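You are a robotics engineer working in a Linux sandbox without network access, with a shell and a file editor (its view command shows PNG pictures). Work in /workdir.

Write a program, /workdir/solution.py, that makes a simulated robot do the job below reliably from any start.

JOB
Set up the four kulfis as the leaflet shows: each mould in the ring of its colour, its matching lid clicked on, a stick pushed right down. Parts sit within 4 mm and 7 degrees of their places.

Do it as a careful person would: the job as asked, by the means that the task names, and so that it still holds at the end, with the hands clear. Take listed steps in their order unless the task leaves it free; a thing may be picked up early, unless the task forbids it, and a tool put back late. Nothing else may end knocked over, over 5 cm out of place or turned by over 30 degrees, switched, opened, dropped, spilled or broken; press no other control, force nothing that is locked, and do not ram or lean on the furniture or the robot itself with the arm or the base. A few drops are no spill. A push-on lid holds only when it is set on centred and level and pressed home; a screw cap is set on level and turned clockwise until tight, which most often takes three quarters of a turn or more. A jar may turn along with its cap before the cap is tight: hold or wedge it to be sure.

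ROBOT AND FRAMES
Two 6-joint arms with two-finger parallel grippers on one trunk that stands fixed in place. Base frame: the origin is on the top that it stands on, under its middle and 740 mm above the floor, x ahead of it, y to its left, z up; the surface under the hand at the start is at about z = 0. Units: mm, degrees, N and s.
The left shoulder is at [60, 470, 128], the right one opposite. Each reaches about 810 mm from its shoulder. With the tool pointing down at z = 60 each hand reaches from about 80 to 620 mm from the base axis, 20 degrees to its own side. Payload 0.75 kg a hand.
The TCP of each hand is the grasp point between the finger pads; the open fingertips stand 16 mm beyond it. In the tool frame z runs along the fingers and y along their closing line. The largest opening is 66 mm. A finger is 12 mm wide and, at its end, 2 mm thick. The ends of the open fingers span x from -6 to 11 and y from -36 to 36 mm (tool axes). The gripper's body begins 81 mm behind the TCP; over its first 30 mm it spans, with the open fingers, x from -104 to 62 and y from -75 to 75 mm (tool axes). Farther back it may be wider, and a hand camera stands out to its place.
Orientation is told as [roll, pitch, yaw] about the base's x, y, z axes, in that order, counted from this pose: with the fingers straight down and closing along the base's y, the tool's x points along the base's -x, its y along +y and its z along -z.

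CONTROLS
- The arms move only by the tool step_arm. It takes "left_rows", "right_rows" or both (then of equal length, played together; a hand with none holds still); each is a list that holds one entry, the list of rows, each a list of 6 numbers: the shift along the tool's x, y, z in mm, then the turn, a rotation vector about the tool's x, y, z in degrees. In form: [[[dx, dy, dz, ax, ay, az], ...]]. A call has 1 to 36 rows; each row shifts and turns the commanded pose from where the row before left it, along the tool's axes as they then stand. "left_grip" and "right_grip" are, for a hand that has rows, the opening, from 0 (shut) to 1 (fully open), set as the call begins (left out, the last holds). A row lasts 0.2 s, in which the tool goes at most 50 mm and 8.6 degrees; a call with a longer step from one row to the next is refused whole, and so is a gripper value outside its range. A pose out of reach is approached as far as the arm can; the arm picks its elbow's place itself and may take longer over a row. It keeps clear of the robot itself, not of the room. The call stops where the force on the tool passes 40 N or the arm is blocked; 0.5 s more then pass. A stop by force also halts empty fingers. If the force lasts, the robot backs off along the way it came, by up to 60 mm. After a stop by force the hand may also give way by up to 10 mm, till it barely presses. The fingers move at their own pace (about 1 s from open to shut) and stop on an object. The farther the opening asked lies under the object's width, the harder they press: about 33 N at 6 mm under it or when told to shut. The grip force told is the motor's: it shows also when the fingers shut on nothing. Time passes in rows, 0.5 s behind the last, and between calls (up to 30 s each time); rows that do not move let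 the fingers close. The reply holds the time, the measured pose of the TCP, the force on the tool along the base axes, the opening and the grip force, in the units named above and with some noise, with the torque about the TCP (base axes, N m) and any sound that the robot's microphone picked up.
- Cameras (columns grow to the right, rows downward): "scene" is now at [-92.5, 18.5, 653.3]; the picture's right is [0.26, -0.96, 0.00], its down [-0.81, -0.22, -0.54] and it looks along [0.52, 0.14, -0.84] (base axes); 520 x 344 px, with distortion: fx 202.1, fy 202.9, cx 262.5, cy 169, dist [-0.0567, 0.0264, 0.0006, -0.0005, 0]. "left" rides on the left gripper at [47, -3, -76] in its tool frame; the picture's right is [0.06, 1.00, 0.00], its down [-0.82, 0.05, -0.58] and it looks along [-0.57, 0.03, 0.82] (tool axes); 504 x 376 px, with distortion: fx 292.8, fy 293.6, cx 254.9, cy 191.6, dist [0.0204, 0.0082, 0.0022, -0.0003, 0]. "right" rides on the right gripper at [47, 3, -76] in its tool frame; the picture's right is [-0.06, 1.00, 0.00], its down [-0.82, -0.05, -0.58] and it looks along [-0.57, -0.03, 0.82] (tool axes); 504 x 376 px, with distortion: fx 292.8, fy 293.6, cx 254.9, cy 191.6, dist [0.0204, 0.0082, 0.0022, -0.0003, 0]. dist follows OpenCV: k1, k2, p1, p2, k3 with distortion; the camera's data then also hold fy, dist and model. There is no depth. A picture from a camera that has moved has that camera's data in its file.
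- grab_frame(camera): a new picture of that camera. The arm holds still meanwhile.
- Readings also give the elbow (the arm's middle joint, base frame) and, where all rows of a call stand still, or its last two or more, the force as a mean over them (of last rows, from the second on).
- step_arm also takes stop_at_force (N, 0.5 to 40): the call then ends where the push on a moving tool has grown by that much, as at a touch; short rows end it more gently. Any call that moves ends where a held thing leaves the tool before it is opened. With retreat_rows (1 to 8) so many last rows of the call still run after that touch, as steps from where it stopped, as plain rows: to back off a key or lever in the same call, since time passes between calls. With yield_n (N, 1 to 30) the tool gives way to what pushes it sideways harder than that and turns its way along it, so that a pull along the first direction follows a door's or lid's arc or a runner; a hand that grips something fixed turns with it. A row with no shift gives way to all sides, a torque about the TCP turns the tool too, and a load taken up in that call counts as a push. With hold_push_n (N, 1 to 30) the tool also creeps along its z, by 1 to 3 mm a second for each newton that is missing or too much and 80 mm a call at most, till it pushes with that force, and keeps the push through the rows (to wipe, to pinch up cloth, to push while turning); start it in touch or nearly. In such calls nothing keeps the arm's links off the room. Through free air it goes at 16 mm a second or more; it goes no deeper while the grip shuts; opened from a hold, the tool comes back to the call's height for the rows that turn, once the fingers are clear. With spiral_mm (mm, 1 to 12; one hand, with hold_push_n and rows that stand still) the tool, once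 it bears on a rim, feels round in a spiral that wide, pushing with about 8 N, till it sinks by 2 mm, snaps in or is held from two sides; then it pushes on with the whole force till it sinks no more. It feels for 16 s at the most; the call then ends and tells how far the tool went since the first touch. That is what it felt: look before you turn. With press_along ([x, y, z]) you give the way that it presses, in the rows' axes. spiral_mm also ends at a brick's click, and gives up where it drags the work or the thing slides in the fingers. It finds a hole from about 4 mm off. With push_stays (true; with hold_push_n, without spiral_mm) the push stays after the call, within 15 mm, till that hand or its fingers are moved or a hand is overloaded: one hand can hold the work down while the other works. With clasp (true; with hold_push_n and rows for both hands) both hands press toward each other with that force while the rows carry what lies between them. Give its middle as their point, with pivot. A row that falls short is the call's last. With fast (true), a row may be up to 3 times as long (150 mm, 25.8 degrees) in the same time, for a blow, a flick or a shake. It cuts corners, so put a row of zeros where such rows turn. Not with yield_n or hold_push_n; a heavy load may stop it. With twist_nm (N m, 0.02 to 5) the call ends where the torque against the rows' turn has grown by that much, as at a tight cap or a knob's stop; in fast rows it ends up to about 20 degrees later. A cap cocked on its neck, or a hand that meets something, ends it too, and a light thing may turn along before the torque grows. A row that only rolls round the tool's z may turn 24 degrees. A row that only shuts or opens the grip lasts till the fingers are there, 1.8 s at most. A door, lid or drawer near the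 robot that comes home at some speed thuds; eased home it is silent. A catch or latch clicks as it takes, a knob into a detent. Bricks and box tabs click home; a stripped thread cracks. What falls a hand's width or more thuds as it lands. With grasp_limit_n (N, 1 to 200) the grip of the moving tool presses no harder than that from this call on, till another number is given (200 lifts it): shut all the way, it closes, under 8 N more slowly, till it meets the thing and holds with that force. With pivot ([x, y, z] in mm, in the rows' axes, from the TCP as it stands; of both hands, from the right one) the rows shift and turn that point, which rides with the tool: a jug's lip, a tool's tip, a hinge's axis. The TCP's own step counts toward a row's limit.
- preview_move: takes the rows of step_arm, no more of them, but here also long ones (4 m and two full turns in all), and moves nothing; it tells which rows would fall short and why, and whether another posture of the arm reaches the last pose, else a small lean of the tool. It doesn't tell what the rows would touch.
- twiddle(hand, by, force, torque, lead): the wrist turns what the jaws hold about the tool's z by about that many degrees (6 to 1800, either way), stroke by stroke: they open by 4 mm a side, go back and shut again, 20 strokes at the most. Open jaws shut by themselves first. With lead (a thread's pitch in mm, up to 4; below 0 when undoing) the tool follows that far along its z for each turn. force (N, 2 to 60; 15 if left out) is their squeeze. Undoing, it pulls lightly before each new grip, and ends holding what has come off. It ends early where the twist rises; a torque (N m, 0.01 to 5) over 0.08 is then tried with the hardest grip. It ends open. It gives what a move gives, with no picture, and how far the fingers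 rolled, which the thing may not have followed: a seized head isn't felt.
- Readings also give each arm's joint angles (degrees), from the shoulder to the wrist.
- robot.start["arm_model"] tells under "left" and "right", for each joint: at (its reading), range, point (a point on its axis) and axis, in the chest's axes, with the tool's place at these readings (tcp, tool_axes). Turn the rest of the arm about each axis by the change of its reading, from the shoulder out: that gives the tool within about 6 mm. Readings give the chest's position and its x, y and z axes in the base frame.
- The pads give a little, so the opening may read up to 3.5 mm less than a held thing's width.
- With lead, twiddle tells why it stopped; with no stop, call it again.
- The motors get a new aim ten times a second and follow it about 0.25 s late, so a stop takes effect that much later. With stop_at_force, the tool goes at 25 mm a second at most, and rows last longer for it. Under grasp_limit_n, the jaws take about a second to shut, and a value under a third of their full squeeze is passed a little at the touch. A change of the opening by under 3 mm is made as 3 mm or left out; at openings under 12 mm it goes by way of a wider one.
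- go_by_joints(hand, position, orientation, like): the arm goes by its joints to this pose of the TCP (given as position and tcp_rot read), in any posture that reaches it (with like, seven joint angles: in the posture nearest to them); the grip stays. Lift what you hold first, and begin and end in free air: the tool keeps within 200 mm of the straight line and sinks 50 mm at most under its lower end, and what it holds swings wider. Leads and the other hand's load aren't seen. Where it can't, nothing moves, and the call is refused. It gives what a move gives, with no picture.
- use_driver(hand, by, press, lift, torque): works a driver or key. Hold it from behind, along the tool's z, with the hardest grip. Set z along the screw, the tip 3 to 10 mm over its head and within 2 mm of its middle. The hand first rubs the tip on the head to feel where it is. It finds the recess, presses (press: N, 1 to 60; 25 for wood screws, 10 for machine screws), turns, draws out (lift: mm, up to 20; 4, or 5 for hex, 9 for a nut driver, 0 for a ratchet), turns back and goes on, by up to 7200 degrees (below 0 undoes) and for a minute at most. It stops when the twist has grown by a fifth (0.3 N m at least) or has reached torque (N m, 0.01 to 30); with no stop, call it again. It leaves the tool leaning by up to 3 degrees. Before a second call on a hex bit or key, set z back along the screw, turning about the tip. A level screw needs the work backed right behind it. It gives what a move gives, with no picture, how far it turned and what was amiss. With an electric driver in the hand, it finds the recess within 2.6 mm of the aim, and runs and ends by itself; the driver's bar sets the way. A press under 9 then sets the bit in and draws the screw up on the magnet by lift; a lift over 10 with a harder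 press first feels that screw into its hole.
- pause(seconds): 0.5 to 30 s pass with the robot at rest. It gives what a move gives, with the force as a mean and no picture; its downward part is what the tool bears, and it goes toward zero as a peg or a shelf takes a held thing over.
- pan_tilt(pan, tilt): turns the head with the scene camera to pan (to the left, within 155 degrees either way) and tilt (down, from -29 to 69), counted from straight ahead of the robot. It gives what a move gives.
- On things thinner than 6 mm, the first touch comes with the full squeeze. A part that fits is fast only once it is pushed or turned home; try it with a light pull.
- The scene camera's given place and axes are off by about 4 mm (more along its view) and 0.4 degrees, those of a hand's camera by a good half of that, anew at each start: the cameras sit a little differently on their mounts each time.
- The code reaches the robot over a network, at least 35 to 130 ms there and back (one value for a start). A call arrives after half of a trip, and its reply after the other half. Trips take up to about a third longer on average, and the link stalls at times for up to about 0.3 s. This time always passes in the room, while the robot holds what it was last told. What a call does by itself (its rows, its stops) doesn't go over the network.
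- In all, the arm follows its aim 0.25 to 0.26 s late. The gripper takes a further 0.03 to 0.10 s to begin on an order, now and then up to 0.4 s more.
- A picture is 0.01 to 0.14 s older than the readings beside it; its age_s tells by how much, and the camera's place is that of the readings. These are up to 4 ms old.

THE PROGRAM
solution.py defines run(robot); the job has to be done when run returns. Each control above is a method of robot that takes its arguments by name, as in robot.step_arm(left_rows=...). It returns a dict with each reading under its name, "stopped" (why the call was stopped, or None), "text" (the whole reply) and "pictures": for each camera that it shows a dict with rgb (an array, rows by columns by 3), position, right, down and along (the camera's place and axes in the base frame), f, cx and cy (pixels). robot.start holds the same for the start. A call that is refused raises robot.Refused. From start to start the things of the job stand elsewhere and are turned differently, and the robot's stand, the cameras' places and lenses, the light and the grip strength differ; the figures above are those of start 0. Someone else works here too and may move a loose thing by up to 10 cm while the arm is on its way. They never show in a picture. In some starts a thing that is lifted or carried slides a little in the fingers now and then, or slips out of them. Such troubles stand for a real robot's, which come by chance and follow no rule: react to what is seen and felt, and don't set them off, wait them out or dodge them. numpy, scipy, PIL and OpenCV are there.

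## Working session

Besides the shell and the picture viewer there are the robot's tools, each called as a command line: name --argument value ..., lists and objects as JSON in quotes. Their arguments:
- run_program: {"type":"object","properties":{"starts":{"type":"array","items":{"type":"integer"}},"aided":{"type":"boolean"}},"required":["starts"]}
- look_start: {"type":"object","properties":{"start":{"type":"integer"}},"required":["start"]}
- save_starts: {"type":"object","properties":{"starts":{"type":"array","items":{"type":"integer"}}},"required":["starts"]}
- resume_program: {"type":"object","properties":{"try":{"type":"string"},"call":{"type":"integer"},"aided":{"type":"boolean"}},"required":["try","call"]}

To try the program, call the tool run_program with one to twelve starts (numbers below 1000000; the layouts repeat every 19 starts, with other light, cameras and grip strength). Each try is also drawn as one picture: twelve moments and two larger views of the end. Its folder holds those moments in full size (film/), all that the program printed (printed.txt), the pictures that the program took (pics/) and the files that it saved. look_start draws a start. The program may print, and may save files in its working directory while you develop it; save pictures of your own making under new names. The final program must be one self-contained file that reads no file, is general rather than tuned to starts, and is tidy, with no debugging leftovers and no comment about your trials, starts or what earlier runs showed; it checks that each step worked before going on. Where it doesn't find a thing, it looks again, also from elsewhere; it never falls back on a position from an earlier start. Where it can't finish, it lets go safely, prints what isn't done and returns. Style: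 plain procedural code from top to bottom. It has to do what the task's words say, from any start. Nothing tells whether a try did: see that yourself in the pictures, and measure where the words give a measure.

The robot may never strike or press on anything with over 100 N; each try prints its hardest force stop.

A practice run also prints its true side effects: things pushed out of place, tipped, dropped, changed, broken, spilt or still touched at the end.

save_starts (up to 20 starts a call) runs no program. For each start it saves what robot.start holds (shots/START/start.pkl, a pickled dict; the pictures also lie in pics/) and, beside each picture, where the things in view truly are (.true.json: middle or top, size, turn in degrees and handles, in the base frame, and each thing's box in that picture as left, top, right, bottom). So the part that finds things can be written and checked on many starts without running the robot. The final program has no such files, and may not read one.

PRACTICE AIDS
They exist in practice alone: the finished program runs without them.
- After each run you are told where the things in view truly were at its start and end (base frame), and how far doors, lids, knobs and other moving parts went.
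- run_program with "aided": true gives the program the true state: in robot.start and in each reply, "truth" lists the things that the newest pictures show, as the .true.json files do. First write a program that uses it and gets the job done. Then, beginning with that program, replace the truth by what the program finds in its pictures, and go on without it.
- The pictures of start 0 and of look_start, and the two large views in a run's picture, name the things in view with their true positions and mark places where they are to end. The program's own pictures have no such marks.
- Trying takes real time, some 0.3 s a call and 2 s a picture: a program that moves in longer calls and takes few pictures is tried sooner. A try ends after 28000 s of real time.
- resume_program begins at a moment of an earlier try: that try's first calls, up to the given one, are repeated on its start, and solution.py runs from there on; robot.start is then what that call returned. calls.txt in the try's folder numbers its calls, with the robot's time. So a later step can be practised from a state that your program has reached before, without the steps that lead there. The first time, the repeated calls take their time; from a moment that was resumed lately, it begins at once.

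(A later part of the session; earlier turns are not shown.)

```bash
cd /workdir && cat src/p1_base.py src/p2_motion.py
```

```text
"""Set up four kulfis: every mould into its ring, then the lids clicked on, then the sticks pushed down.

Millimetres, degrees, newtons. A part's pose is its foot (middle of its underside) and its up axis.
A hand's pose is the middle between its fingertips and the tool's axes.
"""
import cv2
import numpy as np
from scipy.optimize import least_squares
from scipy.spatial import cKDTree
from scipy.spatial.transform import Rotation

# ---------------------------------------------------------------- the robot

HANDS = ("left", "right")
OTHER = {"left": "right", "right": "left"}
MIRROR = {"left": -1.0, "right": 1.0}
UPPER_ARM, ELBOW_BEND, FOREARM, WRIST_TO_TCP = 305.94, 11.31, 300.0, 199.7
JOINT_LOW = np.array([-100.0, -75.0, 24.0, -150.0, 18.0, -168.0])
JOINT_HIGH = np.array([120.0, 64.0, 150.0, 150.0, 121.0, 168.0])
TIP_IN_TOOL = np.array([3.5, 0.0, 16.0])
FULL_GAP = 66.0
TOOL_DOWN = np.diag([-1.0, 1.0, -1.0])
UP = np.array([0.0, 0.0, 1.0])
LENS = ("f", "fy", "cx", "cy", "dist")
FINGERTIP_EDGES = np.array([[(4.8, 2.5, -1.0), (9.0, 10.5, -21.0), (-1, 0, 0)],        # from, to, way into the finger
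                            [(3.5, 0.0, -0.1), (-3.5, 0.0, 0.2), (0, 1, 0)],
                            [(-5.9, 0.0, -2.5), (-9.0, 0.0, -21.0), (1, 0, 0)]])
SAG = np.array([0.0, 0.155, 0.17, 0.0, 0.4, 0.0])             # degrees a joint gives per N m of its own weight
STICTION = np.array([0.26, 0.2, 0.42, 0.12, 0.15, 0.2])       # degrees a moving joint trails its command
STIFFNESS = np.array([3.6, 3.6, 4.8, 1.4, 1.4, 0.8])          # N m for each degree that a joint is held back
STICTION_PER_NM = np.array([0.0, 0.07, 0.0, 0.0, 0.0, 0.0])

# ---------------------------------------------------------------- the kit

COLOURS = ("yellow", "green", "pink", "brown")                # in their order along the stand
STICKS = [("stick", number) for number in range(4)]           # the other parts are named (kind, colour)
RING_PITCH, RING_OUTER, RING_INNER = 72.0, 29.85, 21.8
STAND_HALF, STAND_TOP, BOARD_TOP = np.array([150.0, 40.0]), 49.0, 9.0
RAIL_TOP = 33.0
LEAFLET_SLOPE, LEAFLET_HALF = 60.0, 222.0
KEEP_OUT = dict(foot=np.array([470.0, 0.0, 0.0]), half=500.0)         # stands for the leaflet till that is seen
LEAFLET_DISCS = [(68.5, -90.0 - 28.8 * i, 0.0) for i in range(4)]     # its lids from above: up the sheet, across it
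WALL_AHEAD, WALL_RIGHT, WALL_LEFT = 680.0, -620.0, 770.0      # the walls stand no nearer than this
HEIGHT = {"mould": 80.0, "lid": 21.0, "stick": 115.0}
PIVOT = {"mould": 58.0, "lid": 12.0, "stick": 70.0, "stand": STAND_TOP, "ring": 0.0, "fingers": 0.0}   # best-seen height
SOLIDS = {      # from height, to height, radius below, radius above
    "mould": [(0.0, 65.0, 15.5, 23.0), (65.0, 80.0, 23.0, 23.0)], "lid": [(0.0, 12.0, 27.0, 27.0), (12.0, 21.0, 8.0, 8.0)],
    "stick": [(0.0, 115.0, 3.0, 3.0)], "socket": [(0.0, RAIL_TOP, 19.0, 19.0)],
    "pole": [(0.0, 700.0, 35.0, 35.0)], "base": [(0.0, 40.0, 110.0, 110.0), (40.0, 170.0, 70.0, 70.0)],
}
PROFILES = {    # corners from foot to top: radius, height, whether the next face is coloured, whether the corner shows
    "mould": [(0.0, 0.0, 0, 0), (15.5, 0.0, 0, 1), (21.4, 52.1, 1, 1), (22.9, 65.0, 0, 1), (22.9, 80.0, 0, 0),
              (21.8, 80.0, 0, 0), (21.8, 76.0, 0, 0)],
    "lid": [(3.3, 12.0, 1, 0), (3.3, 8.5, 1, 1), (23.8, 8.5, 1, 1), (23.8, 0.0, 1, 1), (26.4, 0.0, 1, 1),
            (26.6, 12.5, 1, 1), (8.0, 12.5, 1, 1), (8.0, 21.0, 1, 1), (5.3, 21.0, 1, 1), (3.8, 16.5, 0, 0)],
    "stick": [(0.0, 0.0, 1, 0), (1.6, 0.0, 1, 0), (3.0, 3.0, 1, 0), (3.0, 112.0, 1, 0), (1.6, 115.0, 1, 0),
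              (0.0, 115.0, 1, 0)],
}
OUTSIDE = {"mould": 9.0, "lid": 25.0, "stick": -1.0}       # edges beyond this radius stand against the background
TINTS = {       # hue, its half width, and the least saturation, in log-ratio colour space
    "yellow": (-77.0, 15.0, 0.36), "green": (-118.0, 25.0, 0.22), "pink": (26.0, 28.0, 0.12),
    "brown": (-36.0, 28.0, 0.15), "wood": (-64.0, 17.0, 0.18),
}
SUPPORT = {"stand": 0.6, "mould": 0.62, "lid": 0.66, "stick": 0.78}   # the least share of found edges for a sighting
EDGES = {"stand": 170, "mould": 85, "lid": 80, "stick": 45}           # and the least number of edge points in view
HOME = {"mould": 7.0, "lid": 79.5, "stick": 19.5}                     # the height of each part's foot when it is home
MOUTH = {"mould": STAND_TOP, "lid": 87.0, "stick": 100.5}              # the height at which its foot goes in
GRASP = {       # height of the fingers' lowest corner, their reach past the axis, the width there, lift at the goal
    "mould": (59.0, 12.0, 45.8, 80.0), "lid": (14.0, 6.0, 16.0, 45.0), "stick": (93.0, 6.0, 6.0, 115.0),
}
WAIST = {"mould": (22.0, 38.0), "stick": (57.0, 6.0)}                 # height and width of a grasp for tight places
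SKIRT_TOP, SKIRT_WIDTH = 11.5, 53.0                                   # an upturned lid is taken by its skirt
DESCENT = {"mould": (43, 34, 20, 8), "lid": (87, 83, 80.5), "stick": (100, 96, 91, 70, 45, 26, 19)}    # heights of the foot
STAND_OFF, RELAY_COST, HAND_OVER_COST = 50.0, 7.0, 14.0
TILTS = np.arange(-170.0, 181.0, 10.0)
TABLE_SPOTS = [(380, 520), (380, 300), (250, 400), (420, -330), (420, -120), (280, -220), (240, 580), (240, 220),
               (260, -400), (260, -40), (420, 90), (190, 90), (430, 660), (180, -220), (170, 330), (400, -500)]

arms = {}       # per hand: command, readings and calibration
world = {}      # the robot, the last reply and all that has been seen


# ---------------------------------------------------------------- geometry

def unit(v):
    v = np.asarray(v, float)
    return v / np.maximum(np.linalg.norm(v, axis=-1, keepdims=True), 1e-9)


def length(v):
    return np.linalg.norm(v, axis=-1)


def angle(a, b):
    return np.degrees(np.arccos(np.clip((unit(a) * unit(b)).sum(-1), -1, 1)))


def turn(vector):
    return Rotation.from_rotvec(vector, degrees=True).as_matrix()


def turn_vector(matrix):
    return Rotation.from_matrix(matrix).as_rotvec(degrees=True)


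def about(axis, degrees):
    """Rotation matrices about base axis 0, 1 or 2, for any array of angles."""
    a = np.radians(np.asarray(degrees, float))
    i, j = (axis + 1) % 3, (axis + 2) % 3
    m = np.zeros(a.shape + (3, 3))
    m[..., axis, axis] = 1
    m[..., i, i] = m[..., j, j] = np.cos(a)
    m[..., j, i], m[..., i, j] = np.sin(a), -np.sin(a)
    return m


def frame_of(axis):
    """Axes whose z is the given direction."""
    z = unit(axis)
    x = unit(np.cross([0.0, 1.0, 0.0], z) if abs(z[2]) > 0.7 else np.cross(UP, z))
    return np.stack([x, np.cross(z, x), z], -1)


def spokes(count):
    a = np.arange(count) * 2 * np.pi / count
    return np.c_[np.cos(a), np.sin(a), np.zeros(count)]


# ---------------------------------------------------------------- kinematics

def shoulder(hand):
    return np.array([60.0, -470.0 * MIRROR[hand], 127.9])


def chain(hand, q):
    """TCP, tool axes, and the point and axis of every joint."""
    s = MIRROR[hand]
    waist = about(2, s * q[..., 0])
    elbow = shoulder(hand) + (waist @ about(1, q[..., 1] + ELBOW_BEND))[..., 2] * UPPER_ARM
    forearm = waist @ about(1, q[..., 1] + q[..., 2])
    wrist = elbow + forearm[..., 2] * FOREARM
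    rolled = forearm @ about(2, s * q[..., 3])
    tool = rolled @ about(1, q[..., 4]) @ about(2, s * q[..., 5])
    base = np.broadcast_to(shoulder(hand), wrist.shape)
    points = np.stack([base, base, elbow, wrist, wrist, wrist], -2)
    axes = np.stack([s * waist[..., 2], waist[..., 1], waist[..., 1],
                     s * forearm[..., 2], rolled[..., 1], s * tool[..., 2]], -2)
    return wrist + tool[..., 2] * WRIST_TO_TCP, tool, points, axes


def solve_joints(hand, tcp, tool):
    """Joint angles for TCP poses, elbow up; NaN where the arm is too short."""
    s = MIRROR[hand]
    w = tcp - tool[..., 2] * WRIST_TO_TCP - shoulder(hand)
    d = length(w)
    with np.errstate(invalid="ignore"):
        lift = np.degrees(np.arccos((UPPER_ARM ** 2 + d * d - FOREARM ** 2) / (2 * UPPER_ARM * d)))
        fold = np.degrees(np.arccos((d * d - UPPER_ARM ** 2 - FOREARM ** 2) / (2 * UPPER_ARM * FOREARM)))
    heading = np.degrees(np.arctan2(w[..., 1], w[..., 0]))
    lean = angle(w, UP) - lift
    m = np.swapaxes(about(2, heading) @ about(1, lean + fold), -1, -2) @ tool
    wrist = np.degrees([s * np.arctan2(m[..., 1, 2], m[..., 0, 2]), np.arccos(np.clip(m[..., 2, 2], -1, 1)),
                        s * np.arctan2(m[..., 2, 1], -m[..., 2, 0])])
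    return np.stack([s * heading, lean - ELBOW_BEND, fold + ELBOW_BEND, *wrist], -1)


def hand_pose(hand, q=None):
    """Where the fingertips truly are at these joint readings (default: the present ones)."""
    arm = arms[hand]
    tcp, tool = chain(hand, (arm["q"] if q is None else q) + arm["zero"])[:2]
    return tcp + tool @ arm["tip"], tool


def joints_for(hand, tip, tool):
    arm = arms[hand]
    return solve_joints(hand, tip - tool @ arm["tip"], tool) - arm["zero"]


def joint_margin(q):
    """Degrees to the nearest limit of the range in use; negative where out of it."""
    return np.nan_to_num(np.minimum(q - JOINT_LOW, JOINT_HIGH - q).min(-1), nan=-99.0)


def weight_torques(hand, q):
    tcp, tool, points, axes = chain(hand, q)
    torques = np.zeros(6)
    for mass, centre, joints in ((0.8, (points[1] + points[2]) / 2, 2), (0.75, (points[2] + points[3]) / 2, 4),
                                 (0.9, points[3] + tool[:, 2] * 70, 6)):
        torques[:joints] -= np.cross(axes, centre - points)[:joints, 2] * mass * 9.81e-3
    return torques


# ---------------------------------------------------------------- motion

def take_readings(reply):
    world["reply"] = reply
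    world["heard"] += str(reply.get("heard", ""))
    for hand in HANDS:
        tool = Rotation.from_euler("xyz", reply[hand + "_tcp_rot"], degrees=True).as_matrix() @ TOOL_DOWN
        q = solve_joints(hand, np.array(reply[hand + "_position"], float), tool)
        told = np.delete(np.array(reply[hand + "_joint angles"], float), 2)
        arms[hand]["q"] = q if np.abs(q - told).max() < 1.5 else told
        arms[hand]["gap"] = reply[hand + "_finger_gap"]
        arms[hand]["force"] = np.array(reply.get(hand + "_mean force", reply[hand + "_force"]), float)


def sag(hand, q):
    return -SAG * weight_torques(hand, q)


def stiction(hand, q):
    return STICTION + STICTION_PER_NM * np.abs(weight_torques(hand, q))


def send(hand, commands, **options):
    """Play joint commands as rows. True if the call ran through."""
    arm = arms[hand]
    tcp, tool = chain(hand, np.array([arm["command"], *commands]))[:2]
    back = np.swapaxes(tool[:-1], 1, 2)
    rows = np.c_[(back @ np.diff(tcp, axis=0)[..., None])[..., 0], turn_vector(back @ tool[1:])]
    reply = world["robot"].step_arm(**{hand + "_rows": [rows.tolist()]}, **options)
    take_readings(reply)
    arm["command"] = np.array(commands[-1])
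    if reply["stopped"] or any("out of reach" in key for key in reply):
        arm["command"] = arm["q"].copy()
        return False
    return True


def follow(hand, path, speed=36.0, rest=0):
    """Go through joint poses at up to speed mm a row, leading each joint by its sag and friction."""
    arm = arms[hand]
    began = previous = arm["q"]
    command, rows = arm["command"], []
    for q in path:
        way = np.clip((q - previous) / 0.08, -1, 1)
        goal = q + sag(hand, q) + arm["bias"] + way * stiction(hand, q)
        tcp, tool = chain(hand, np.linspace(command, goal, 9))[:2]
        turned = length(turn_vector(np.swapaxes(tool[:-1], 1, 2) @ tool[1:])).max()
        count = int(max(length(np.diff(tcp, axis=0)).max() * 8 / speed, turned * 8 / 7.5)) + 1
        rows += list(np.linspace(command, goal, count + 1)[1:])
        began, previous, command = previous, q, goal
    rows += [command] * rest
    for first in range(0, len(rows), 36):
        if not send(hand, rows[first:first + 36]):
            return False
    arm["moved"] = np.where((arm["q"] - began) * way > 0, arm["q"] - began, 0.0)
    return True


def learn_bias(hand):
    """After a move in free air: take over what the sag and friction model has missed."""
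    arm = arms[hand]
    q, moved = arm["q"], arm["moved"]
    lead, band = arm["command"] - q - sag(hand, q), stiction(hand, q)
    slid = np.abs(moved) > 0.12
    seen = np.where(slid, lead - np.sign(moved) * band, np.clip(arm["bias"], lead - band, lead + band))
    arm["bias"] += 0.6 * (seen - arm["bias"])


def settle(hand, tip, tool, within, tries, point=np.zeros(3), height_counts=True):
    """Bring a point that rides on the hand onto its goal, by the joint readings. Returns how far off it is left."""
    for attempt in range(tries + 1):
        now, axes = hand_pose(hand)
        off = now + axes @ point - tip - tool @ point
        allowed = UP * np.clip(off[2], -2.5, 5.0) * (not height_counts)
        left = length(off - allowed)
        if attempt == tries or (left < within and length(turn_vector(axes @ tool.T)) < within + 0.7):
            break
        goal = joints_for(hand, tip + allowed, tool)
        if np.isnan(goal).any() or not follow(hand, [goal], 12.0):
            return np.inf
        learn_bias(hand)
    return left


def straight(hand, tip, tool, step=12.0):
    """Joint poses along the straight line from the hand to this pose."""
    now, axes = hand_pose(hand)
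    twist = turn_vector(tool @ axes.T)
    count = int(max(length(tip - now) / step, length(twist) / 6)) + 1
    t = np.linspace(0, 1, count + 1)[1:, None]
    return joints_for(hand, now + (tip - now) * t, turn(twist * t) @ axes)


def slide(hand, tip, tool, speed=12.0):
    path = straight(hand, tip, tool, speed * 0.7)
    return not np.isnan(path).any() and follow(hand, path, speed)


def grip(hand, gap, **options):
    arm = arms[hand]
    send(hand, [arm["command"]] * 2, **{hand + "_grip": float(np.clip(gap / FULL_GAP, 0, 1))}, **options)
    for _ in range(4):
        before = arm["gap"]
        if abs(before - gap) < 1.0:
            break
        send(hand, [arm["command"]])
        if abs(arm["gap"] - before) < 0.3:
            break
    return arm["gap"]


def wake(robot):
    """The first command is the level pose, from which the soft arms have sagged a little."""
    world.clear()
    world.update(robot=robot, white={}, stand=None, calibration=np.zeros(27), parts={}, sockets=[], seated={},
                 done=set(), lost={}, goes={}, heard="", leaflet=KEEP_OUT)
    for hand in HANDS:
        arms[hand] = dict(zero=np.zeros(6), tip=TIP_IN_TOOL.copy(), bias=np.zeros(6), moved=np.zeros(6), held=None,
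                          planned=[], offering=False, failed=[])
    take_readings(robot.start)
    for hand in HANDS:
        arm = arms[hand]
        tcp, tool = chain(hand, arm["q"])[:2]
        picture = robot.start["pictures"][hand]
        axes = np.array([picture["right"], picture["down"], picture["along"]]).T
        arm["mount"] = (tool.T @ (picture["position"] - tcp), turn(turn_vector(tool.T @ axes)))
        arm["given mount"] = arm["mount"]
        arm["lens"] = {key: picture[key] for key in LENS}
        arm["command"] = arm["q"] + sag(hand, arm["q"])
        if length(turn_vector(tool @ TOOL_DOWN)) < 3:
            arm["command"] = solve_joints(hand, tcp + UP * 9, TOOL_DOWN)
```

```bash
cd /workdir && cat src/p3_vision.py
```

```text
# ---------------------------------------------------------------- pictures

def camera_pose(hand, q):
    arm = arms[hand]
    tcp, tool = chain(hand, q + arm["zero"])[:2]
    return tcp + tool @ arm["mount"][0], tool @ arm["mount"][1]


def project(picture, points):
    """Pixels of base-frame points; what lies behind the lens falls far outside the picture."""
    p = (points - picture["eye"]) @ picture["axes"]
    depth = np.maximum(p[..., 2], 1.0)
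    x, y = p[..., 0] / depth, p[..., 1] / depth
    k1, k2, p1, p2 = picture["dist"][:4]
    r = np.minimum(x * x + y * y, 3.0)
    stretch = 1 + r * (k1 + r * k2)
    return np.stack([picture["f"] * (x * stretch + 2 * p1 * x * y + p2 * (r + 2 * x * x)) + picture["cx"],
                     picture["fy"] * (y * stretch + 2 * p2 * x * y + p1 * (r + 2 * y * y)) + picture["cy"]], -1)


def sample(image, pixels):
    """The image between its pixels; zero outside it."""
    flat = pixels.reshape(-1, 2).astype(np.float32)
    block = np.resize(flat, (len(flat) // 1000 + 1, 1000, 2))
    values = cv2.remap(image, block, None, cv2.INTER_LINEAR).reshape((-1,) + image.shape[2:])
    return values[:len(flat)].reshape(pixels.shape[:-1] + image.shape[2:])


def white_of(rgb):
    """The camera's colour cast, from the brighter half of a picture, which is table and paper."""
    pixels = rgb.reshape(-1, 3) + 2.0
    least = pixels.min(1)
    bright = pixels[(least >= np.percentile(least, 55)) & (pixels.max(1) < 250)]
    return np.exp(np.median(np.log(bright / bright[:, 1:2]), 0)) if len(bright) else np.ones(3)


def tint_maps(rgb, white):
    level = np.log(cv2.GaussianBlur(rgb, (0, 0), 0.6) / white.astype(np.float32) + 6)
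    u, v = level[..., 0] - level[..., 1], level[..., 2] - level[..., 1]
    hue, strength = np.degrees(np.arctan2(v, u)), np.hypot(u, v)
    return {name: np.clip((width - np.abs(hue - middle)) / 6, 0, 1) * np.clip(2 * strength / least - 1.5, 0, 1)
            for name, (middle, width, least) in TINTS.items()}


def blank(area, picture, points):
    """Clear the part of the area that the hull of the points covers in the picture."""
    ahead = points[(points - picture["eye"]) @ picture["axes"][:, 2] > 8]
    if len(ahead) > 2:
        cv2.fillConvexPoly(area, cv2.convexHull(project(picture, ahead).astype(np.int32)), 0)


def open_area(picture):
    """1 where the picture is not hidden by fingers."""
    area = np.ones(picture["rgb"].shape[:2], np.float32)
    for hand in HANDS:
        tip, tool = hand_pose(hand)
        for finger in finger_pieces(arms[hand]["gap"]):
            blank(area, picture, tip + finger @ tool.T)
    return cv2.erode(area, np.ones((5, 5)), borderValue=0)


def develop(camera, shot):
    picture = {key: shot[key] for key in LENS}
    picture.update(camera=camera, rgb=np.asarray(shot["rgb"], np.float32))
    if camera in HANDS:
        picture.update(q=arms[camera]["q"], gap=arms[camera]["gap"])
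        picture["eye"], picture["axes"] = camera_pose(camera, picture["q"])
    else:
        picture["eye"] = np.array(shot["position"], float)
        picture["axes"] = turn(turn_vector(np.array([shot["right"], shot["down"], shot["along"]]).T))
    casts = world["white"].setdefault(camera, [])
    casts.append(white_of(picture["rgb"]))
    picture["tint"] = tint_maps(picture["rgb"], np.median(casts, 0))
    picture["open"] = open_area(picture)
    return picture


def take_picture(camera):
    return develop(camera, world["robot"].grab_frame(camera=camera)["pictures"][camera])


# ---------------------------------------------------------------- fitting outlines to pictures

def outline(kind, eye):
    """The edges of a part seen from eye, in its own frame: points, their directions, the way into the part's
    face, and whether that face is coloured against something else."""
    corners = np.array(PROFILES[kind], float)
    steps = np.diff(corners[:, :2], axis=0)
    normals = unit(steps[:, ::-1] * [1, -1])
    radial = spokes(48)
    around = np.cross(UP, radial)
    edges = []
    for i in range(1, len(corners) - 1):
        if corners[i, 0] < OUTSIDE[kind] and (corners[i, 1] > PIVOT[kind]) != (eye[2] > PIVOT[kind]):
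            continue
        points = radial * corners[i, 0] + UP * corners[i, 1]
        facing = [(unit(eye - points) * (radial * normals[j, 0] + UP * normals[j, 1])).sum(1) for j in (i - 1, i)]
        bulges = normals[i - 1] @ steps[i] < 0
        for face, way, mine, other in ((i - 1, -1, *facing), (i, 1, *facing[::-1])):
            painted, other_painted = corners[face, 2], corners[face - way, 2]
            owns_crease = corners[i, 3] > 0 and (painted, way) > (other_painted, -way)
            keep = (mine > 0.12) & np.where(other > 0.12, owns_crease, bulges)
            inward = way * unit(radial * steps[face, 0] + UP * steps[face, 1])
            coloured = painted * np.maximum(other <= 0.12, 1 - other_painted) * (corners[i, 0] > OUTSIDE[kind])
            edges.append(np.c_[points, around, inward, coloured][keep][::int(1 + 12 / (corners[i, 0] + 1))])
    for i in np.flatnonzero(steps[:, 1] > 5):
        count = int(steps[i, 1] / 3)
        r, z = (corners[i, :2] + steps[i] * (np.arange(count)[:, None] + 0.5) / count).T
        cosine = (r[0] - normals[i, 1] / normals[i, 0] * (eye[2] - z[0])) / max(length(eye[:2]), 1e-6)
        for side in (-1, 1) * bool(abs(cosine) < 0.9 and r[0] > OUTSIDE[kind]):
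            out = about(2, np.degrees(np.arctan2(eye[1], eye[0]) + side * np.arccos(cosine)))[:, 0]
            rest = np.r_[unit(out * steps[i, 0] + UP * steps[i, 1]), -out, corners[i, 2]]
            edges.append(np.c_[r[:, None] * out + z[:, None] * UP, np.tile(rest, (count, 1))])
    return np.vstack(edges)


def edges_of(thing, picture):
    """The edges of a part or of the stand's rings in the base frame, as (colour, edges) groups."""
    foot, axes = thing["foot"], thing["axes"]
    if thing["kind"] == "stand":
        radial = spokes(48)
        groups = [(colour, np.c_[ring_offset(colour) + UP * STAND_TOP + radial * r, np.cross(UP, radial),
                                 radial * way, np.ones(48)])
                  for colour in COLOURS for r, way in ((RING_OUTER, -1), (RING_INNER, 1))]
    elif thing["kind"] == "fingers":
        lines = [np.c_[np.linspace(a, b, 12) + [0, picture["gap"] / 2, 0], np.tile(np.r_[unit(b - a), way, 0], (12, 1))]
                 for a, b, way in FINGERTIP_EDGES]
        groups = [("wood", np.vstack(lines) * np.r_[[1, side, 1] * 3, 1]) for side in (-1, 1)]
    else:
        groups = [(thing["tint"], outline(thing["kind"], (picture["eye"] - foot) @ axes))]
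    placed = [(tint, np.c_[foot + e[:, :3] @ axes.T, e[:, 3:6] @ axes.T, e[:, 6:9] @ axes.T, e[:, 9]])
              for tint, e in groups]
    return [(tint, e[e[:, 2] > thing.get("hidden below", -50)]) for tint, e in placed]


def ring_offset(colour):
    return np.array([(COLOURS.index(colour) - 1.5) * RING_PITCH, 0.0, 0.0])


def hidden(points, eye, others):
    """Which points have one of the other things between them and the eye."""
    rays = points[:, None] + unit(eye - points)[:, None] * np.arange(2.0, 170.0, 6.0)[:, None]
    blocked = np.zeros(len(points), bool)
    for other in others if len(points) else ():
        if distance_to(other, rays[len(rays) // 2]).min() < 130:
            blocked |= (distance_to(other, rays) < -0.3).any(1)
    return blocked


def measure_edges(picture, tint, edges, reach):
    """Look for each edge within reach pixels. For those in view: the point, how its pixel moves across the edge
    as the point moves, how far off the edge was found, and how sure that is (0 if none was found)."""
    pixels = project(picture, edges[:, :3])
    along = unit(project(picture, edges[:, :3] + edges[:, 3:6] * 0.1) - pixels)
    across = along[:, ::-1] * [1, -1]
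    across *= -np.sign((across * (project(picture, edges[:, :3] + edges[:, 6:9] * 0.1) - pixels)).sum(1))[:, None]
    shown = np.all([sample(picture["open"], pixels + across * s) > 0.9 for s in (-2, 2)], 0)
    points, painted, pixels, across = edges[shown, :3], edges[shown, 9] > 0, pixels[shown], across[shown]
    offsets = np.arange(-reach - 3, reach + 3.1, 0.5)
    line = pixels[:, None] + across[:, None] * offsets[:, None]
    rgb, colour = sample(picture["rgb"], line), sample(picture["tint"][tint], line)
    contrast = length(rgb[:, 8:-4] - rgb[:, 4:-8])
    drop = np.maximum(colour[:, :-12], colour[:, 2:-10]) - np.minimum(colour[:, 12:], colour[:, 10:-2])
    free = sample(picture["open"], line[:, 6:-6]) > 0.9
    strength = np.where(painted[:, None], np.clip(drop * 2 - 0.4, 0, 1), 1) * contrast * free
    best = (strength * (1 - 0.5 * (offsets[6:-6] / (reach + 0.5)) ** 2)).argmax(1)
    row = np.arange(len(points))
    window = rgb[row[:, None], best[:, None] + np.arange(2, 11)]
    step = window[:, -1] - window[:, 0]
    share = ((window - window[:, :1]) * step[:, None]).sum(2) / np.maximum((step * step).sum(1), 1)[:, None]
    found = offsets[6 + best] + (0.5 - np.clip(share, 0, 1)).sum(1) * 0.5
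    sure = np.clip(strength[row, best] / np.where(painted, 20, 30) - 0.35, 0, 1) * np.where(painted, 1, 0.5)
    slope = np.stack([((project(picture, points + nudge * 0.1) - pixels) * across).sum(1) * 10
                      for nudge in np.eye(3)], 1)
    return points, slope, found, sure, painted


def fit(thing, pictures, spread, reaches=(9, 6, 4, 2, 2), others=()):
    """The thing moved so that its outline lies on the edges in the pictures. spread tells how far it may shift and
    turn (3 + 3, base axes). The result tells its support (the share of its edges that were found) and covariance."""
    fitted = dict(thing, support=0.0, seen=0, covariance=np.diag(np.square(spread)))
    prior = np.diag(1 / np.square(spread))
    middle = UP * PIVOT[thing["kind"]]
    for reach in reaches:
        found = [measure_edges(picture, tint, edges[~hidden(edges[:, :3], picture["eye"], others)], reach)
                 for picture in pictures for tint, edges in edges_of(fitted, picture)]
        points, slope, off, sure, painted = (np.concatenate(column) for column in zip(*found))
        if (sure > 0).sum() < 12:
            return dict(thing, support=0.0, seen=len(sure), covariance=np.diag(np.square(spread)))
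        centre = fitted["foot"] + fitted["axes"] @ middle
        slope = np.c_[slope, np.radians(np.cross(points - centre, slope))]
        gone = np.r_[centre - thing["foot"] - thing["axes"] @ middle, turn_vector(fitted["axes"] @ thing["axes"].T)]
        change = np.zeros(6)
        for scale in np.geomspace(max(reach / 2.5, 0.6), max(reach / 8, 0.35), 5):
            weight = sure / (1 + ((off - slope @ change) / scale) ** 2) / (scale + 0.3) ** 2
            information = slope.T @ (slope * weight[:, None]) + prior
            change = np.linalg.solve(information, slope.T @ (weight * off) - prior @ gone)
        axes = turn(change[3:]) @ fitted["axes"]
        on_edge = (sure > 0.1) & (np.abs(off - slope @ change) < 1.0)
        fitted.update(foot=centre + change[:3] - axes @ middle, axes=axes, seen=len(sure),
                      covariance=np.linalg.inv(information), support=np.average(on_edge, weights=0.5 + 0.5 * painted))
    return fitted


# ---------------------------------------------------------------- searching pictures

def pattern(kind):
    """Sample points on and around a part: place, outward normal (zero: always counts), +1 coloured or -1 not."""
    def band(radius, height, sign, normal_up=None, count=12):
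        radial = spokes(count)
        normal = radial if normal_up is None else np.tile(UP * normal_up, (count, 1))
        return np.c_[radial * radius + UP * height, normal, np.full(count, sign)]

    if kind == "mould":
        return np.vstack([band(20.6, 58, 1, count=20), band(10, 78, 1, 1, 3), band(18.5, 40, -1), band(22.5, 74, -1),
                          band(31, 62, -1, 0, 6)])
    if kind == "lid":
        return np.vstack([band(22, 12, 1, 0), band(13, 12, 1, 0, 6), band(35, 8, -1, 0, 16)])
    if kind == "ring":
        return np.vstack([band(26, 0, 1, 0), band(35, 0, -1, 0, 6), band(13, 0, -1, 0, 3)])
    if kind == "disc":
        return np.vstack([band(7, 0, 1, 0, 6), band(21, 0, -1, 0, 6)])
    heights = np.linspace(32, 111, 7)
    return np.vstack([band(0, z, 1, 0, 1) for z in heights] + [band(8, z, -1, 0, 5) for z in heights[::3]]
                     + [band(0, z, -1, 0, 1) for z in (122, 125, 128, 132)])


def match(picture, tint, samples, feet, axes):
    """For each pose, how well a colour pattern agrees with the picture (1 at best)."""
    points = feet[:, None] + samples[:, :3] @ np.swapaxes(axes, -1, -2)
    normals = samples[:, 3:6] @ np.swapaxes(axes, -1, -2)
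    facing = ((picture["eye"] - points) * normals).sum(-1) >= 0.2 * length(picture["eye"] - feet)[:, None] * length(normals)
    pixels = project(picture, points)
    counts = facing * sample(picture["open"], pixels)
    colour = sample(picture["tint"][tint], pixels) * counts
    on, off = samples[:, 6] > 0, samples[:, 6] < 0
    enough = np.maximum(counts[:, on].sum(1), 0.7 * facing[:, on].sum(1) + 0.5)
    return colour[:, on].sum(1) / enough - colour[:, off].sum(1) / (counts[:, off].sum(1) + 0.5)


def table_cells(picture, tint, height, spacing, around):
    """Places on a level grid over the table that have this colour within around mm of them in the picture."""
    x, y = np.meshgrid(np.arange(70, 660, spacing), np.arange(-640, 740, spacing))
    cells = np.c_[x.ravel(), y.ravel(), np.full(x.size, height)]
    colour = (picture["tint"][tint] * picture["open"] > 0.4).astype(np.uint8)
    apart = cv2.distanceTransform(1 - colour, cv2.DIST_L2, 3)
    pixels = project(picture, cells)
    near = sample(apart, pixels) * length(cells - picture["eye"]) / picture["f"] < around
    behind = (leaflet_room(cells) < -10) & (world["leaflet"] is not KEEP_OUT)
    return cells[near & ~behind & (sample(np.ones_like(apart), pixels) > 0.9)]


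def best_apart(candidates, count, apart):
    """The best-scoring candidates that lie at least apart mm from each other."""
    kept = []
    for candidate in sorted(candidates, key=lambda c: -c["score"]):
        if len(kept) < count and all(length(middle_of(candidate) - middle_of(k)) > apart for k in kept):
            kept.append(candidate)
    return kept


def middle_of(thing):
    return thing["foot"] + thing["axes"][:, 2] * PIVOT[thing["kind"]]


def search_stand(picture):
    """The stand pose whose four rings agree best with the picture."""
    best = dict(name="stand", kind="stand", score=0.0)
    rings, level, yaws = pattern("ring"), np.eye(3), about(2, np.arange(0, 360, 2.0))
    for colour in COLOURS[:3]:
        cells = table_cells(picture, colour, STAND_TOP, 3, RING_OUTER)
        scores = match(picture, colour, rings, cells, level)
        found = [dict(kind="ring", foot=cells[i], axes=level, score=scores[i]) for i in np.argsort(-scores)[:300]]
        for ring in best_apart(found, 4, 15):
            middles = ring["foot"] - yaws @ ring_offset(colour)
            total = np.mean([match(picture, c, rings, middles + yaws @ ring_offset(c), level) for c in COLOURS], 0)
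            if total.max() > best["score"]:
                best.update(score=total.max(), foot=middles[total.argmax()] * [1, 1, 0], axes=yaws[total.argmax()])
    return best


def search_leaflet(picture):
    """The leaflet, found by the row of lids that it shows; its foot is the middle of its lower edge."""
    x, y = np.meshgrid(np.arange(400.0, 640.0, 3.0), np.arange(-300.0, 500.0, 3.0))
    feet, axes = np.c_[x.ravel(), y.ravel(), np.zeros(x.size)], about(1, -LEAFLET_SLOPE)
    scores = np.mean([match(picture, colour, pattern("disc"), feet + axes @ disc, axes)
                      for colour, disc in zip(COLOURS, LEAFLET_DISCS)], 0)
    return dict(foot=feet[scores.argmax()], half=LEAFLET_HALF) if scores.max() > 0.5 else KEEP_OUT


def leaflet_room(points):
    """How far points lie before or beside the leaflet."""
    leaflet = world["leaflet"]
    p = points - leaflet["foot"]
    return np.maximum(p @ about(1, -LEAFLET_SLOPE)[:, 2] - 3, np.abs(p[..., 1]) - leaflet["half"])


def resting_poses(kind, fallen):
    """The ways a loose part can rest, in groups of (height of its middle, axes): those on the table and those on the
    stand. Only a fallen part has the odd ones."""
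    def leaning(height, slope, step, turns=360):
        return [(height, about(2, yaw) @ about(1, slope)) for yaw in range(0, turns, step)]

    usual = [[(floor + PIVOT[kind], np.eye(3)) for floor in (0.0, BOARD_TOP)[kind != "mould":]]]
    if kind == "mould":
        usual.append(leaning(25.0, 84, 12, 180))
        odd, on_stand = [leaning(26.0, 180, 360)], [leaning(25.0 + STAND_TOP, 84, 12, 180), leaning(100.0, 0, 360)]
    elif kind == "lid":
        odd = [leaning(13.0, 180, 360) + leaning(15.0, 155, 45), leaning(28.0, 60, 30) + leaning(28.0, 120, 30)]
        on_stand = [leaning(STAND_TOP + 12, 0, 360), leaning(70.0, 40, 45) + leaning(92.0, 10, 90)]
    else:
        odd, on_stand = [leaning(6.0, 90, 4, 180)], [leaning(STAND_TOP + 3, 90, 4, 180)]
    return usual + odd * fallen, on_stand * fallen


def search(picture, kind, tint, count, fallen):
    """The likeliest poses of a loose part in the picture. A lying mould is offered both ways round."""
    samples, guesses = pattern(kind), []
    spacing, around = (2.0, 1.5) if kind == "stick" else (4.0, 5.0)
    on_table, on_stand = resting_poses(kind, fallen)
    for poses, near in [(poses, np.inf) for poses in on_table] + [(poses, 10.0) for poses in on_stand]:
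        found, cells = [], {height: table_cells(picture, tint, height, spacing, around) for height in dict(poses)}
        for height, axes in poses:
            feet = cells[height][distance_to(world["stand"], cells[height] * [1, 1, 0]) < near] - axes[:, 2] * PIVOT[kind]
            scores = match(picture, tint, samples, feet, axes)
            found += [dict(kind=kind, tint=tint, foot=feet[i], axes=axes, score=scores[i])
                      for i in np.argsort(-scores)[:60] if scores[i] > 0.25]
        guesses += best_apart(found, count, 25)
    flipped = [dict(guess, axes=about(2, 180) @ guess["axes"],
                    foot=middle_of(guess) - about(2, 180) @ guess["axes"][:, 2] * PIVOT[kind])
               for guess in guesses if kind == "mould" and abs(guess["axes"][2, 2]) < 0.5]
    return guesses + flipped
```

```bash
cd /workdir && cat src/p4_plan.py src/p5_calibrate.py
```

```text
# ---------------------------------------------------------------- room to move

def block(near, far, spacing):
    """Points on a tapered box, given by its two ends as (z, least x, most x, least y, most y)."""
    near, far = np.array(near, float), np.array(far, float)
    points = []
    for z, x0, x1, y0, y1 in np.linspace(near, far, int(abs(far[0] - near[0]) / spacing) + 2):
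        x, y = np.meshgrid(np.linspace(x0, x1, int((x1 - x0) / spacing) + 2),
                           np.linspace(y0, y1, int((y1 - y0) / spacing) + 2))
        keep = np.isin(x, (x0, x1)) | np.isin(y, (y0, y1)) | (z in (near[0], far[0]))
        points.append(np.c_[x[keep], y[keep], np.full(keep.sum(), z)])
    return np.vstack(points)


FINGER = [block((0, -6, 6, 0, 2), (-60, -16, 17, 0, 26), 8.0), block((-60, -18, 20, 1, 28), (-97, -24, 28, 2, 42), 14.0)]
BODY = np.vstack([block((-85, 30, 60, -22, 22), (-125, 30, 60, -22, 22), 15.0),
                  block((-105, -108, -35, -26, 26), (-170, -112, -35, -26, 26), 20.0),
                  block((-97, -32, 30, -78, 78), (-135, -32, 30, -78, 78), 18.0),
                  block((-135, -42, 42, -42, 42), (-250, -42, 42, -42, 42), 28.0)])


def finger_pieces(gap):
    return [(piece + [0, gap / 2, 0]) * [1, side, 1] for piece in FINGER for side in (-1, 1)]


def part_points(kind):
    return np.vstack([spokes(12) * np.interp(z, (z0, z1), (r0, r1)) + UP * z for z0, z1, r0, r1 in SOLIDS[kind]
                      for z in np.linspace(z0, z1, int((z1 - z0) / 12) + 2)])


def hand_points(gap, held=None):
    """The hand, and what it holds, as points in the hand's frame."""
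    pieces = finger_pieces(gap) + [BODY]
    if held:
        pieces.append(held["foot"] + part_points(held["kind"]) @ held["axes"].T)
    return np.vstack(pieces)


def arm_points(hand, q, points):
    """The given hand points, the forearm's underside and flanks and the back of the elbow in the base frame, for any
    array of joint poses."""
    tcp, tool, joints, axes = chain(hand, q + arms[hand]["zero"])
    placed = tcp[..., None, :] + (points + arms[hand]["tip"]) @ np.swapaxes(tool, -1, -2)
    elbow, hinge = joints[..., 2:3, :], axes[..., 2:3, :]
    forearm = elbow + (joints[..., 3:4, :] - elbow) * np.linspace(0, 1, 7)[:, None]
    links = np.concatenate([forearm, elbow - 100 * np.cross(hinge, unit(elbow - shoulder(hand)))], -2)
    return np.concatenate([placed, forearm - UP * 45, links + hinge * 40, links - hinge * 40], -2)


def arm_cloud(hand):
    """The arm as points, where it is and where it is about to go; without the fingertips while they offer a part."""
    arm = arms[hand]
    points = hand_points(arm["gap"], arm["held"])
    if arm["offering"]:
        points = points[points[:, 2] < -55]
    return arm_points(hand, np.array([arm["q"], *arm["planned"]]), points).reshape(-1, 3)


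def distance_to(thing, points):
    """How far points lie outside a thing; a little less than the truth near its corners."""
    p = (points - thing["foot"]) @ thing["axes"]
    z = p[..., 2]
    if thing["kind"] == "stand":
        return np.maximum((np.abs(p[..., :2]) - STAND_HALF).max(-1), z - STAND_TOP)
    radius = np.hypot(p[..., 0], p[..., 1])
    return np.min([np.maximum(radius - np.interp(z, (z0, z1), (r0, r1)), np.maximum(z0 - z, z - z1))
                   for z0, z1, r0, r1 in SOLIDS[thing["kind"]]], 0)


def obstacles(without=()):
    fixed = [dict(kind="pole", foot=np.array([20.0, 0.0, 0.0]), axes=np.eye(3))]
    fixed += [dict(kind="base", foot=shoulder(hand) * [1, 1, 0], axes=np.eye(3)) for hand in HANDS]
    known = [part for name, part in world["parts"].items() if name not in without]
    return fixed + known + world["sockets"] + ([world["stand"]] if world["stand"] and "stand" not in without else [])


def clearance(hand, q, points, without=(), floor=BOARD_TOP, whole_arm=True):
    """For each joint pose, the least room (up to 60 mm) between the arm and the table, the walls, the leaflet, the
    known things and the other arm. Without whole_arm only the given points count, and they may brush the leaflet."""
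    cloud = arm_points(hand, q, points).astype(np.float32)[..., :None if whole_arm else len(points), :]
    x, y, z = np.moveaxis(cloud, -1, 0)
    leaflet = leaflet_room(cloud) + 12 * (not whole_arm)
    room = np.min([z - floor, leaflet, WALL_AHEAD - x, y - WALL_RIGHT, WALL_LEFT - y], 0)
    low, high = cloud.reshape(-1, 3).min(0) - 60, cloud.reshape(-1, 3).max(0) + 60
    for thing in obstacles(without):
        near = np.ones(room.shape, bool) if thing["kind"] in ("pole", "base") else z < 190
        if (np.abs(thing["foot"] - (low + high) / 2) < (high - low) / 2 + 160)[:2].all():
            room[near] = np.minimum(room[near], distance_to(thing, cloud[near]))
    theirs = arm_cloud(OTHER[hand])
    near = ((cloud > theirs.min(0) - 85) & (cloud < theirs.max(0) + 85)).all(-1)
    if near.any():
        room[near] = np.minimum(room[near], cKDTree(theirs).query(cloud[near], distance_upper_bound=85)[0] - 25)
    return np.minimum(room.min(-1), 60.0)


def strain(q):
    """A cost for awkward joint poses: near a limit, near full stretch or much twisted."""
    return (np.maximum(14 - joint_margin(q), 0) / 7) ** 2 + (q[..., 3] / 70) ** 2 + (q[..., 5] / 130) ** 2


def lifted(hand, q, points, height):
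    """The joint pose raised till the hand and its load are this high: straight up as far as that goes well, and then
    swung about the shoulder."""
    tip, tool = hand_pose(hand, q)
    upward = joints_for(hand, tip + UP * np.arange(0, 300, 12.0)[:, None], tool)
    easy = (joint_margin(upward) > min(joint_margin(q), 12) - 0.5) & (np.abs(upward - q).max(1) < 45)
    poses = np.vstack([q, upward[np.logical_and.accumulate(easy)]])
    swung = poses[-1] - np.outer(np.arange(0, 50, 1.5), [0, 1, 0, 0, 0, 0])
    poses = np.vstack([poses, swung[swung[:, 1] > JOINT_LOW[1]]])
    high = arm_points(hand, poses, points)[..., 2].min(-1) >= height
    return poses[high.argmax() if high.any() else -1]


def free_path(hand, start, goal, room=18.0):
    """Joint poses from start to goal through free air: up, across over all that could stand there, and down."""
    arm = arms[hand]
    points = hand_points(arm["gap"], arm["held"])
    needed = min(room, clearance(hand, np.array([start, goal]), points).min() - 3)
    short = length(arm_points(hand, start, points) - arm_points(hand, goal, points))[:200].max() < 70
    for height in (0,) * int(short) + (105,) * bool(world["sockets"]) + (140, 180, 230, 290) + (0,) * (room < 10):
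        over = [lifted(hand, q, points, height) for q in (start, goal)]
        legs = [np.linspace(a, b, int(np.abs(b - a).max() / 2) + 2) for a, b in zip([start, *over], [*over, goal])]
        lowest = arm_points(hand, legs[1], points)[..., 2].min()
        if clearance(hand, np.vstack(legs), points).min() >= needed and lowest > min(height - 12, 100):
            return [q for q, before in zip([*over, goal], [start, *over]) if np.abs(q - before).max() > 0.01] or [goal]
    return None


def travel(hand, goal, rest=1):
    """Go to a joint pose through free air, directly or by way of the parking pose. True if the hand got there."""
    if np.isnan(goal).any():
        return False
    start, parking = arms[hand]["q"], parking_pose(hand)
    path = free_path(hand, start, goal)
    if not path:
        onward = free_path(hand, parking, goal)
        out = onward and (free_path(hand, start, parking) or free_path(hand, start, parking, 7.0))
        path = out and out + onward
    return bool(path) and follow(hand, path, 36.0 if arms[hand]["held"] else 46.0, rest)


def parking_pose(hand):
    return joints_for(hand, np.array([280.0, -450.0 * MIRROR[hand], 320.0]), TOOL_DOWN)


def park(hand):
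    return np.abs(parking_pose(hand) - arms[hand]["q"]).max() < 4 or travel(hand, parking_pose(hand), rest=0)


def view_poses(hand, target, distances, slants, row=110.0, rolls=(0,), turns=range(-180, 180, 20)):
    """Reachable joint poses from which the hand's camera sees the target in this picture row, slanted from straight
    down by one of slants; and the direction of sight from each."""
    arm = arms[hand]
    grid = [g.ravel() for g in np.meshgrid(distances, slants, rolls, turns)]
    heading = np.degrees(np.arctan2(*(target - shoulder(hand))[1::-1]))
    ray = arm["mount"][1] @ unit([0.0, (row - arm["lens"]["cy"]) / arm["lens"]["fy"], 1.0])
    ahead = np.degrees(np.arctan2(-ray[0], ray[2]))
    tool = (about(2, heading + grid[3]) @ about(1, -grid[1]) @ about(2, grid[2]) @ about(1, ahead) @ TOOL_DOWN)
    sight = tool @ ray
    tcp = target - sight * grid[0][:, None] - tool @ arm["mount"][0]
    q = solve_joints(hand, tcp, tool) - arm["zero"]
    reachable = joint_margin(q) > 2
    return q[reachable], sight[reachable]
# ---------------------------------------------------------------- calibration

def solve_calibration(views):
    """From pictures of the stand: its pose, and each arm's joint zeros and camera mount."""
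    given = world["stand"]

    def apply(x):
        for hand, part in zip(HANDS, x[3:].reshape(2, 12)):
            place, axes = arms[hand]["given mount"]
            arms[hand].update(zero=part[:6], mount=(place + part[6:9], turn(part[9:]) @ axes))
        return dict(given, foot=given["foot"] + [x[0], x[1], 0], axes=about(2, x[2]) @ given["axes"])

    def misfit(x):
        stand = apply(x)
        errors = [x[:3] / 20, x[3:] / np.tile([1, 1, 1, 3, 3, 3, 2.5, 2.5, 2.5, 0.3, 0.3, 0.3], 2)]
        for hand, q, middle, axes, scale in views:
            eye, camera = camera_pose(hand, q)
            errors.append(scale @ np.r_[eye + camera @ middle - middle_of(stand),
                                        turn_vector(camera @ axes @ stand["axes"].T)])
        return np.concatenate(errors)

    solution = least_squares(misfit, world["calibration"] * (np.arange(27) > 2), loss="soft_l1", x_scale="jac", ftol=1e-4)
    world.update(stand=apply(solution.x), calibration=solution.x)


def stand_view(picture):
    """The stand as one picture shows it, relative to the camera; None if it is not plainly there."""
    found = search_stand(picture)
    if found["score"] < 0.3:
        return None
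    found = fit(found, [picture], [15, 15, 15, 4, 4, 4], (12, 9, 6, 4, 2, 2))
    if found["support"] < 0.7 or found["seen"] < 170:
        return None
    noise = found["covariance"] + np.diag([0.4, 0.4, 0.4, 0.1, 0.1, 0.1]) ** 2
    return (picture["camera"], picture["q"], (middle_of(found) - picture["eye"]) @ picture["axes"],
            picture["axes"].T @ found["axes"], np.linalg.inv(np.linalg.cholesky(noise)))


def find_fingertips(hand, pictures):
    """Where the fingertips are in the tool's frame, from the brightest that each pixel has been."""
    arm = arms[hand]
    rgb = np.max([picture["rgb"] for picture in pictures], 0)
    picture = dict(pictures[-1], rgb=rgb, open=np.ones(rgb.shape[:2], np.float32), eye=arm["mount"][0], axes=arm["mount"][1])
    guess = dict(kind="fingers", foot=TIP_IN_TOOL + arm["mount"][0] - arm["given mount"][0], axes=np.eye(3))
    found = fit(guess, [picture], [2, 2, 2, 0.1, 0.1, 0.1], (14, 10, 6, 3, 2))
    arm["tip"] = found["foot"] if found["support"] > 0.6 else guess["foot"]


def calibrate():
    """Look at the stand from unlike postures with each hand. True if both arms got enough good views."""
    views, pictures = [], {hand: [] for hand in HANDS}
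    for hand in HANDS:
        stand = world["stand"]
        q = np.vstack([view_poses(hand, middle_of(stand) + stand["axes"][:, 0] * along, (210, 280), (10, 30, 50), 120,
                                  range(-90, 91, 30), range(-80, 81, 20))[0] for along in (-40, 40)])
        q = q[(strain(q) < 2.5)]
        q = q[clearance(hand, q, hand_points(FULL_GAP)[::3], floor=100.0) > 25]
        weighted = q * [2.0, 1.0, 1.0, 1.0, 1.0, 0.6]
        order = [np.argmin(length(weighted - weighted.mean(0)))]
        while len(order) < min(14, len(q)):
            order.append(np.min([length(weighted - weighted[i]) for i in order], 0).argmax())
        while order and len(pictures[hand]) < 7:
            nearest = min(order[:7 - len(pictures[hand])], key=lambda i: np.abs(q[i] - arms[hand]["q"]).max())
            order.remove(nearest)
            if travel(hand, q[nearest], rest=2):
                picture = take_picture(hand)
                view = stand_view(picture)
                if view:
                    views.append(view)
                    pictures[hand].append(picture)
        park(hand)
        if len(pictures[hand]) < 4:
            return False
    solve_calibration(views)
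    for hand in HANDS:
        find_fingertips(hand, pictures[hand])
    return True
```

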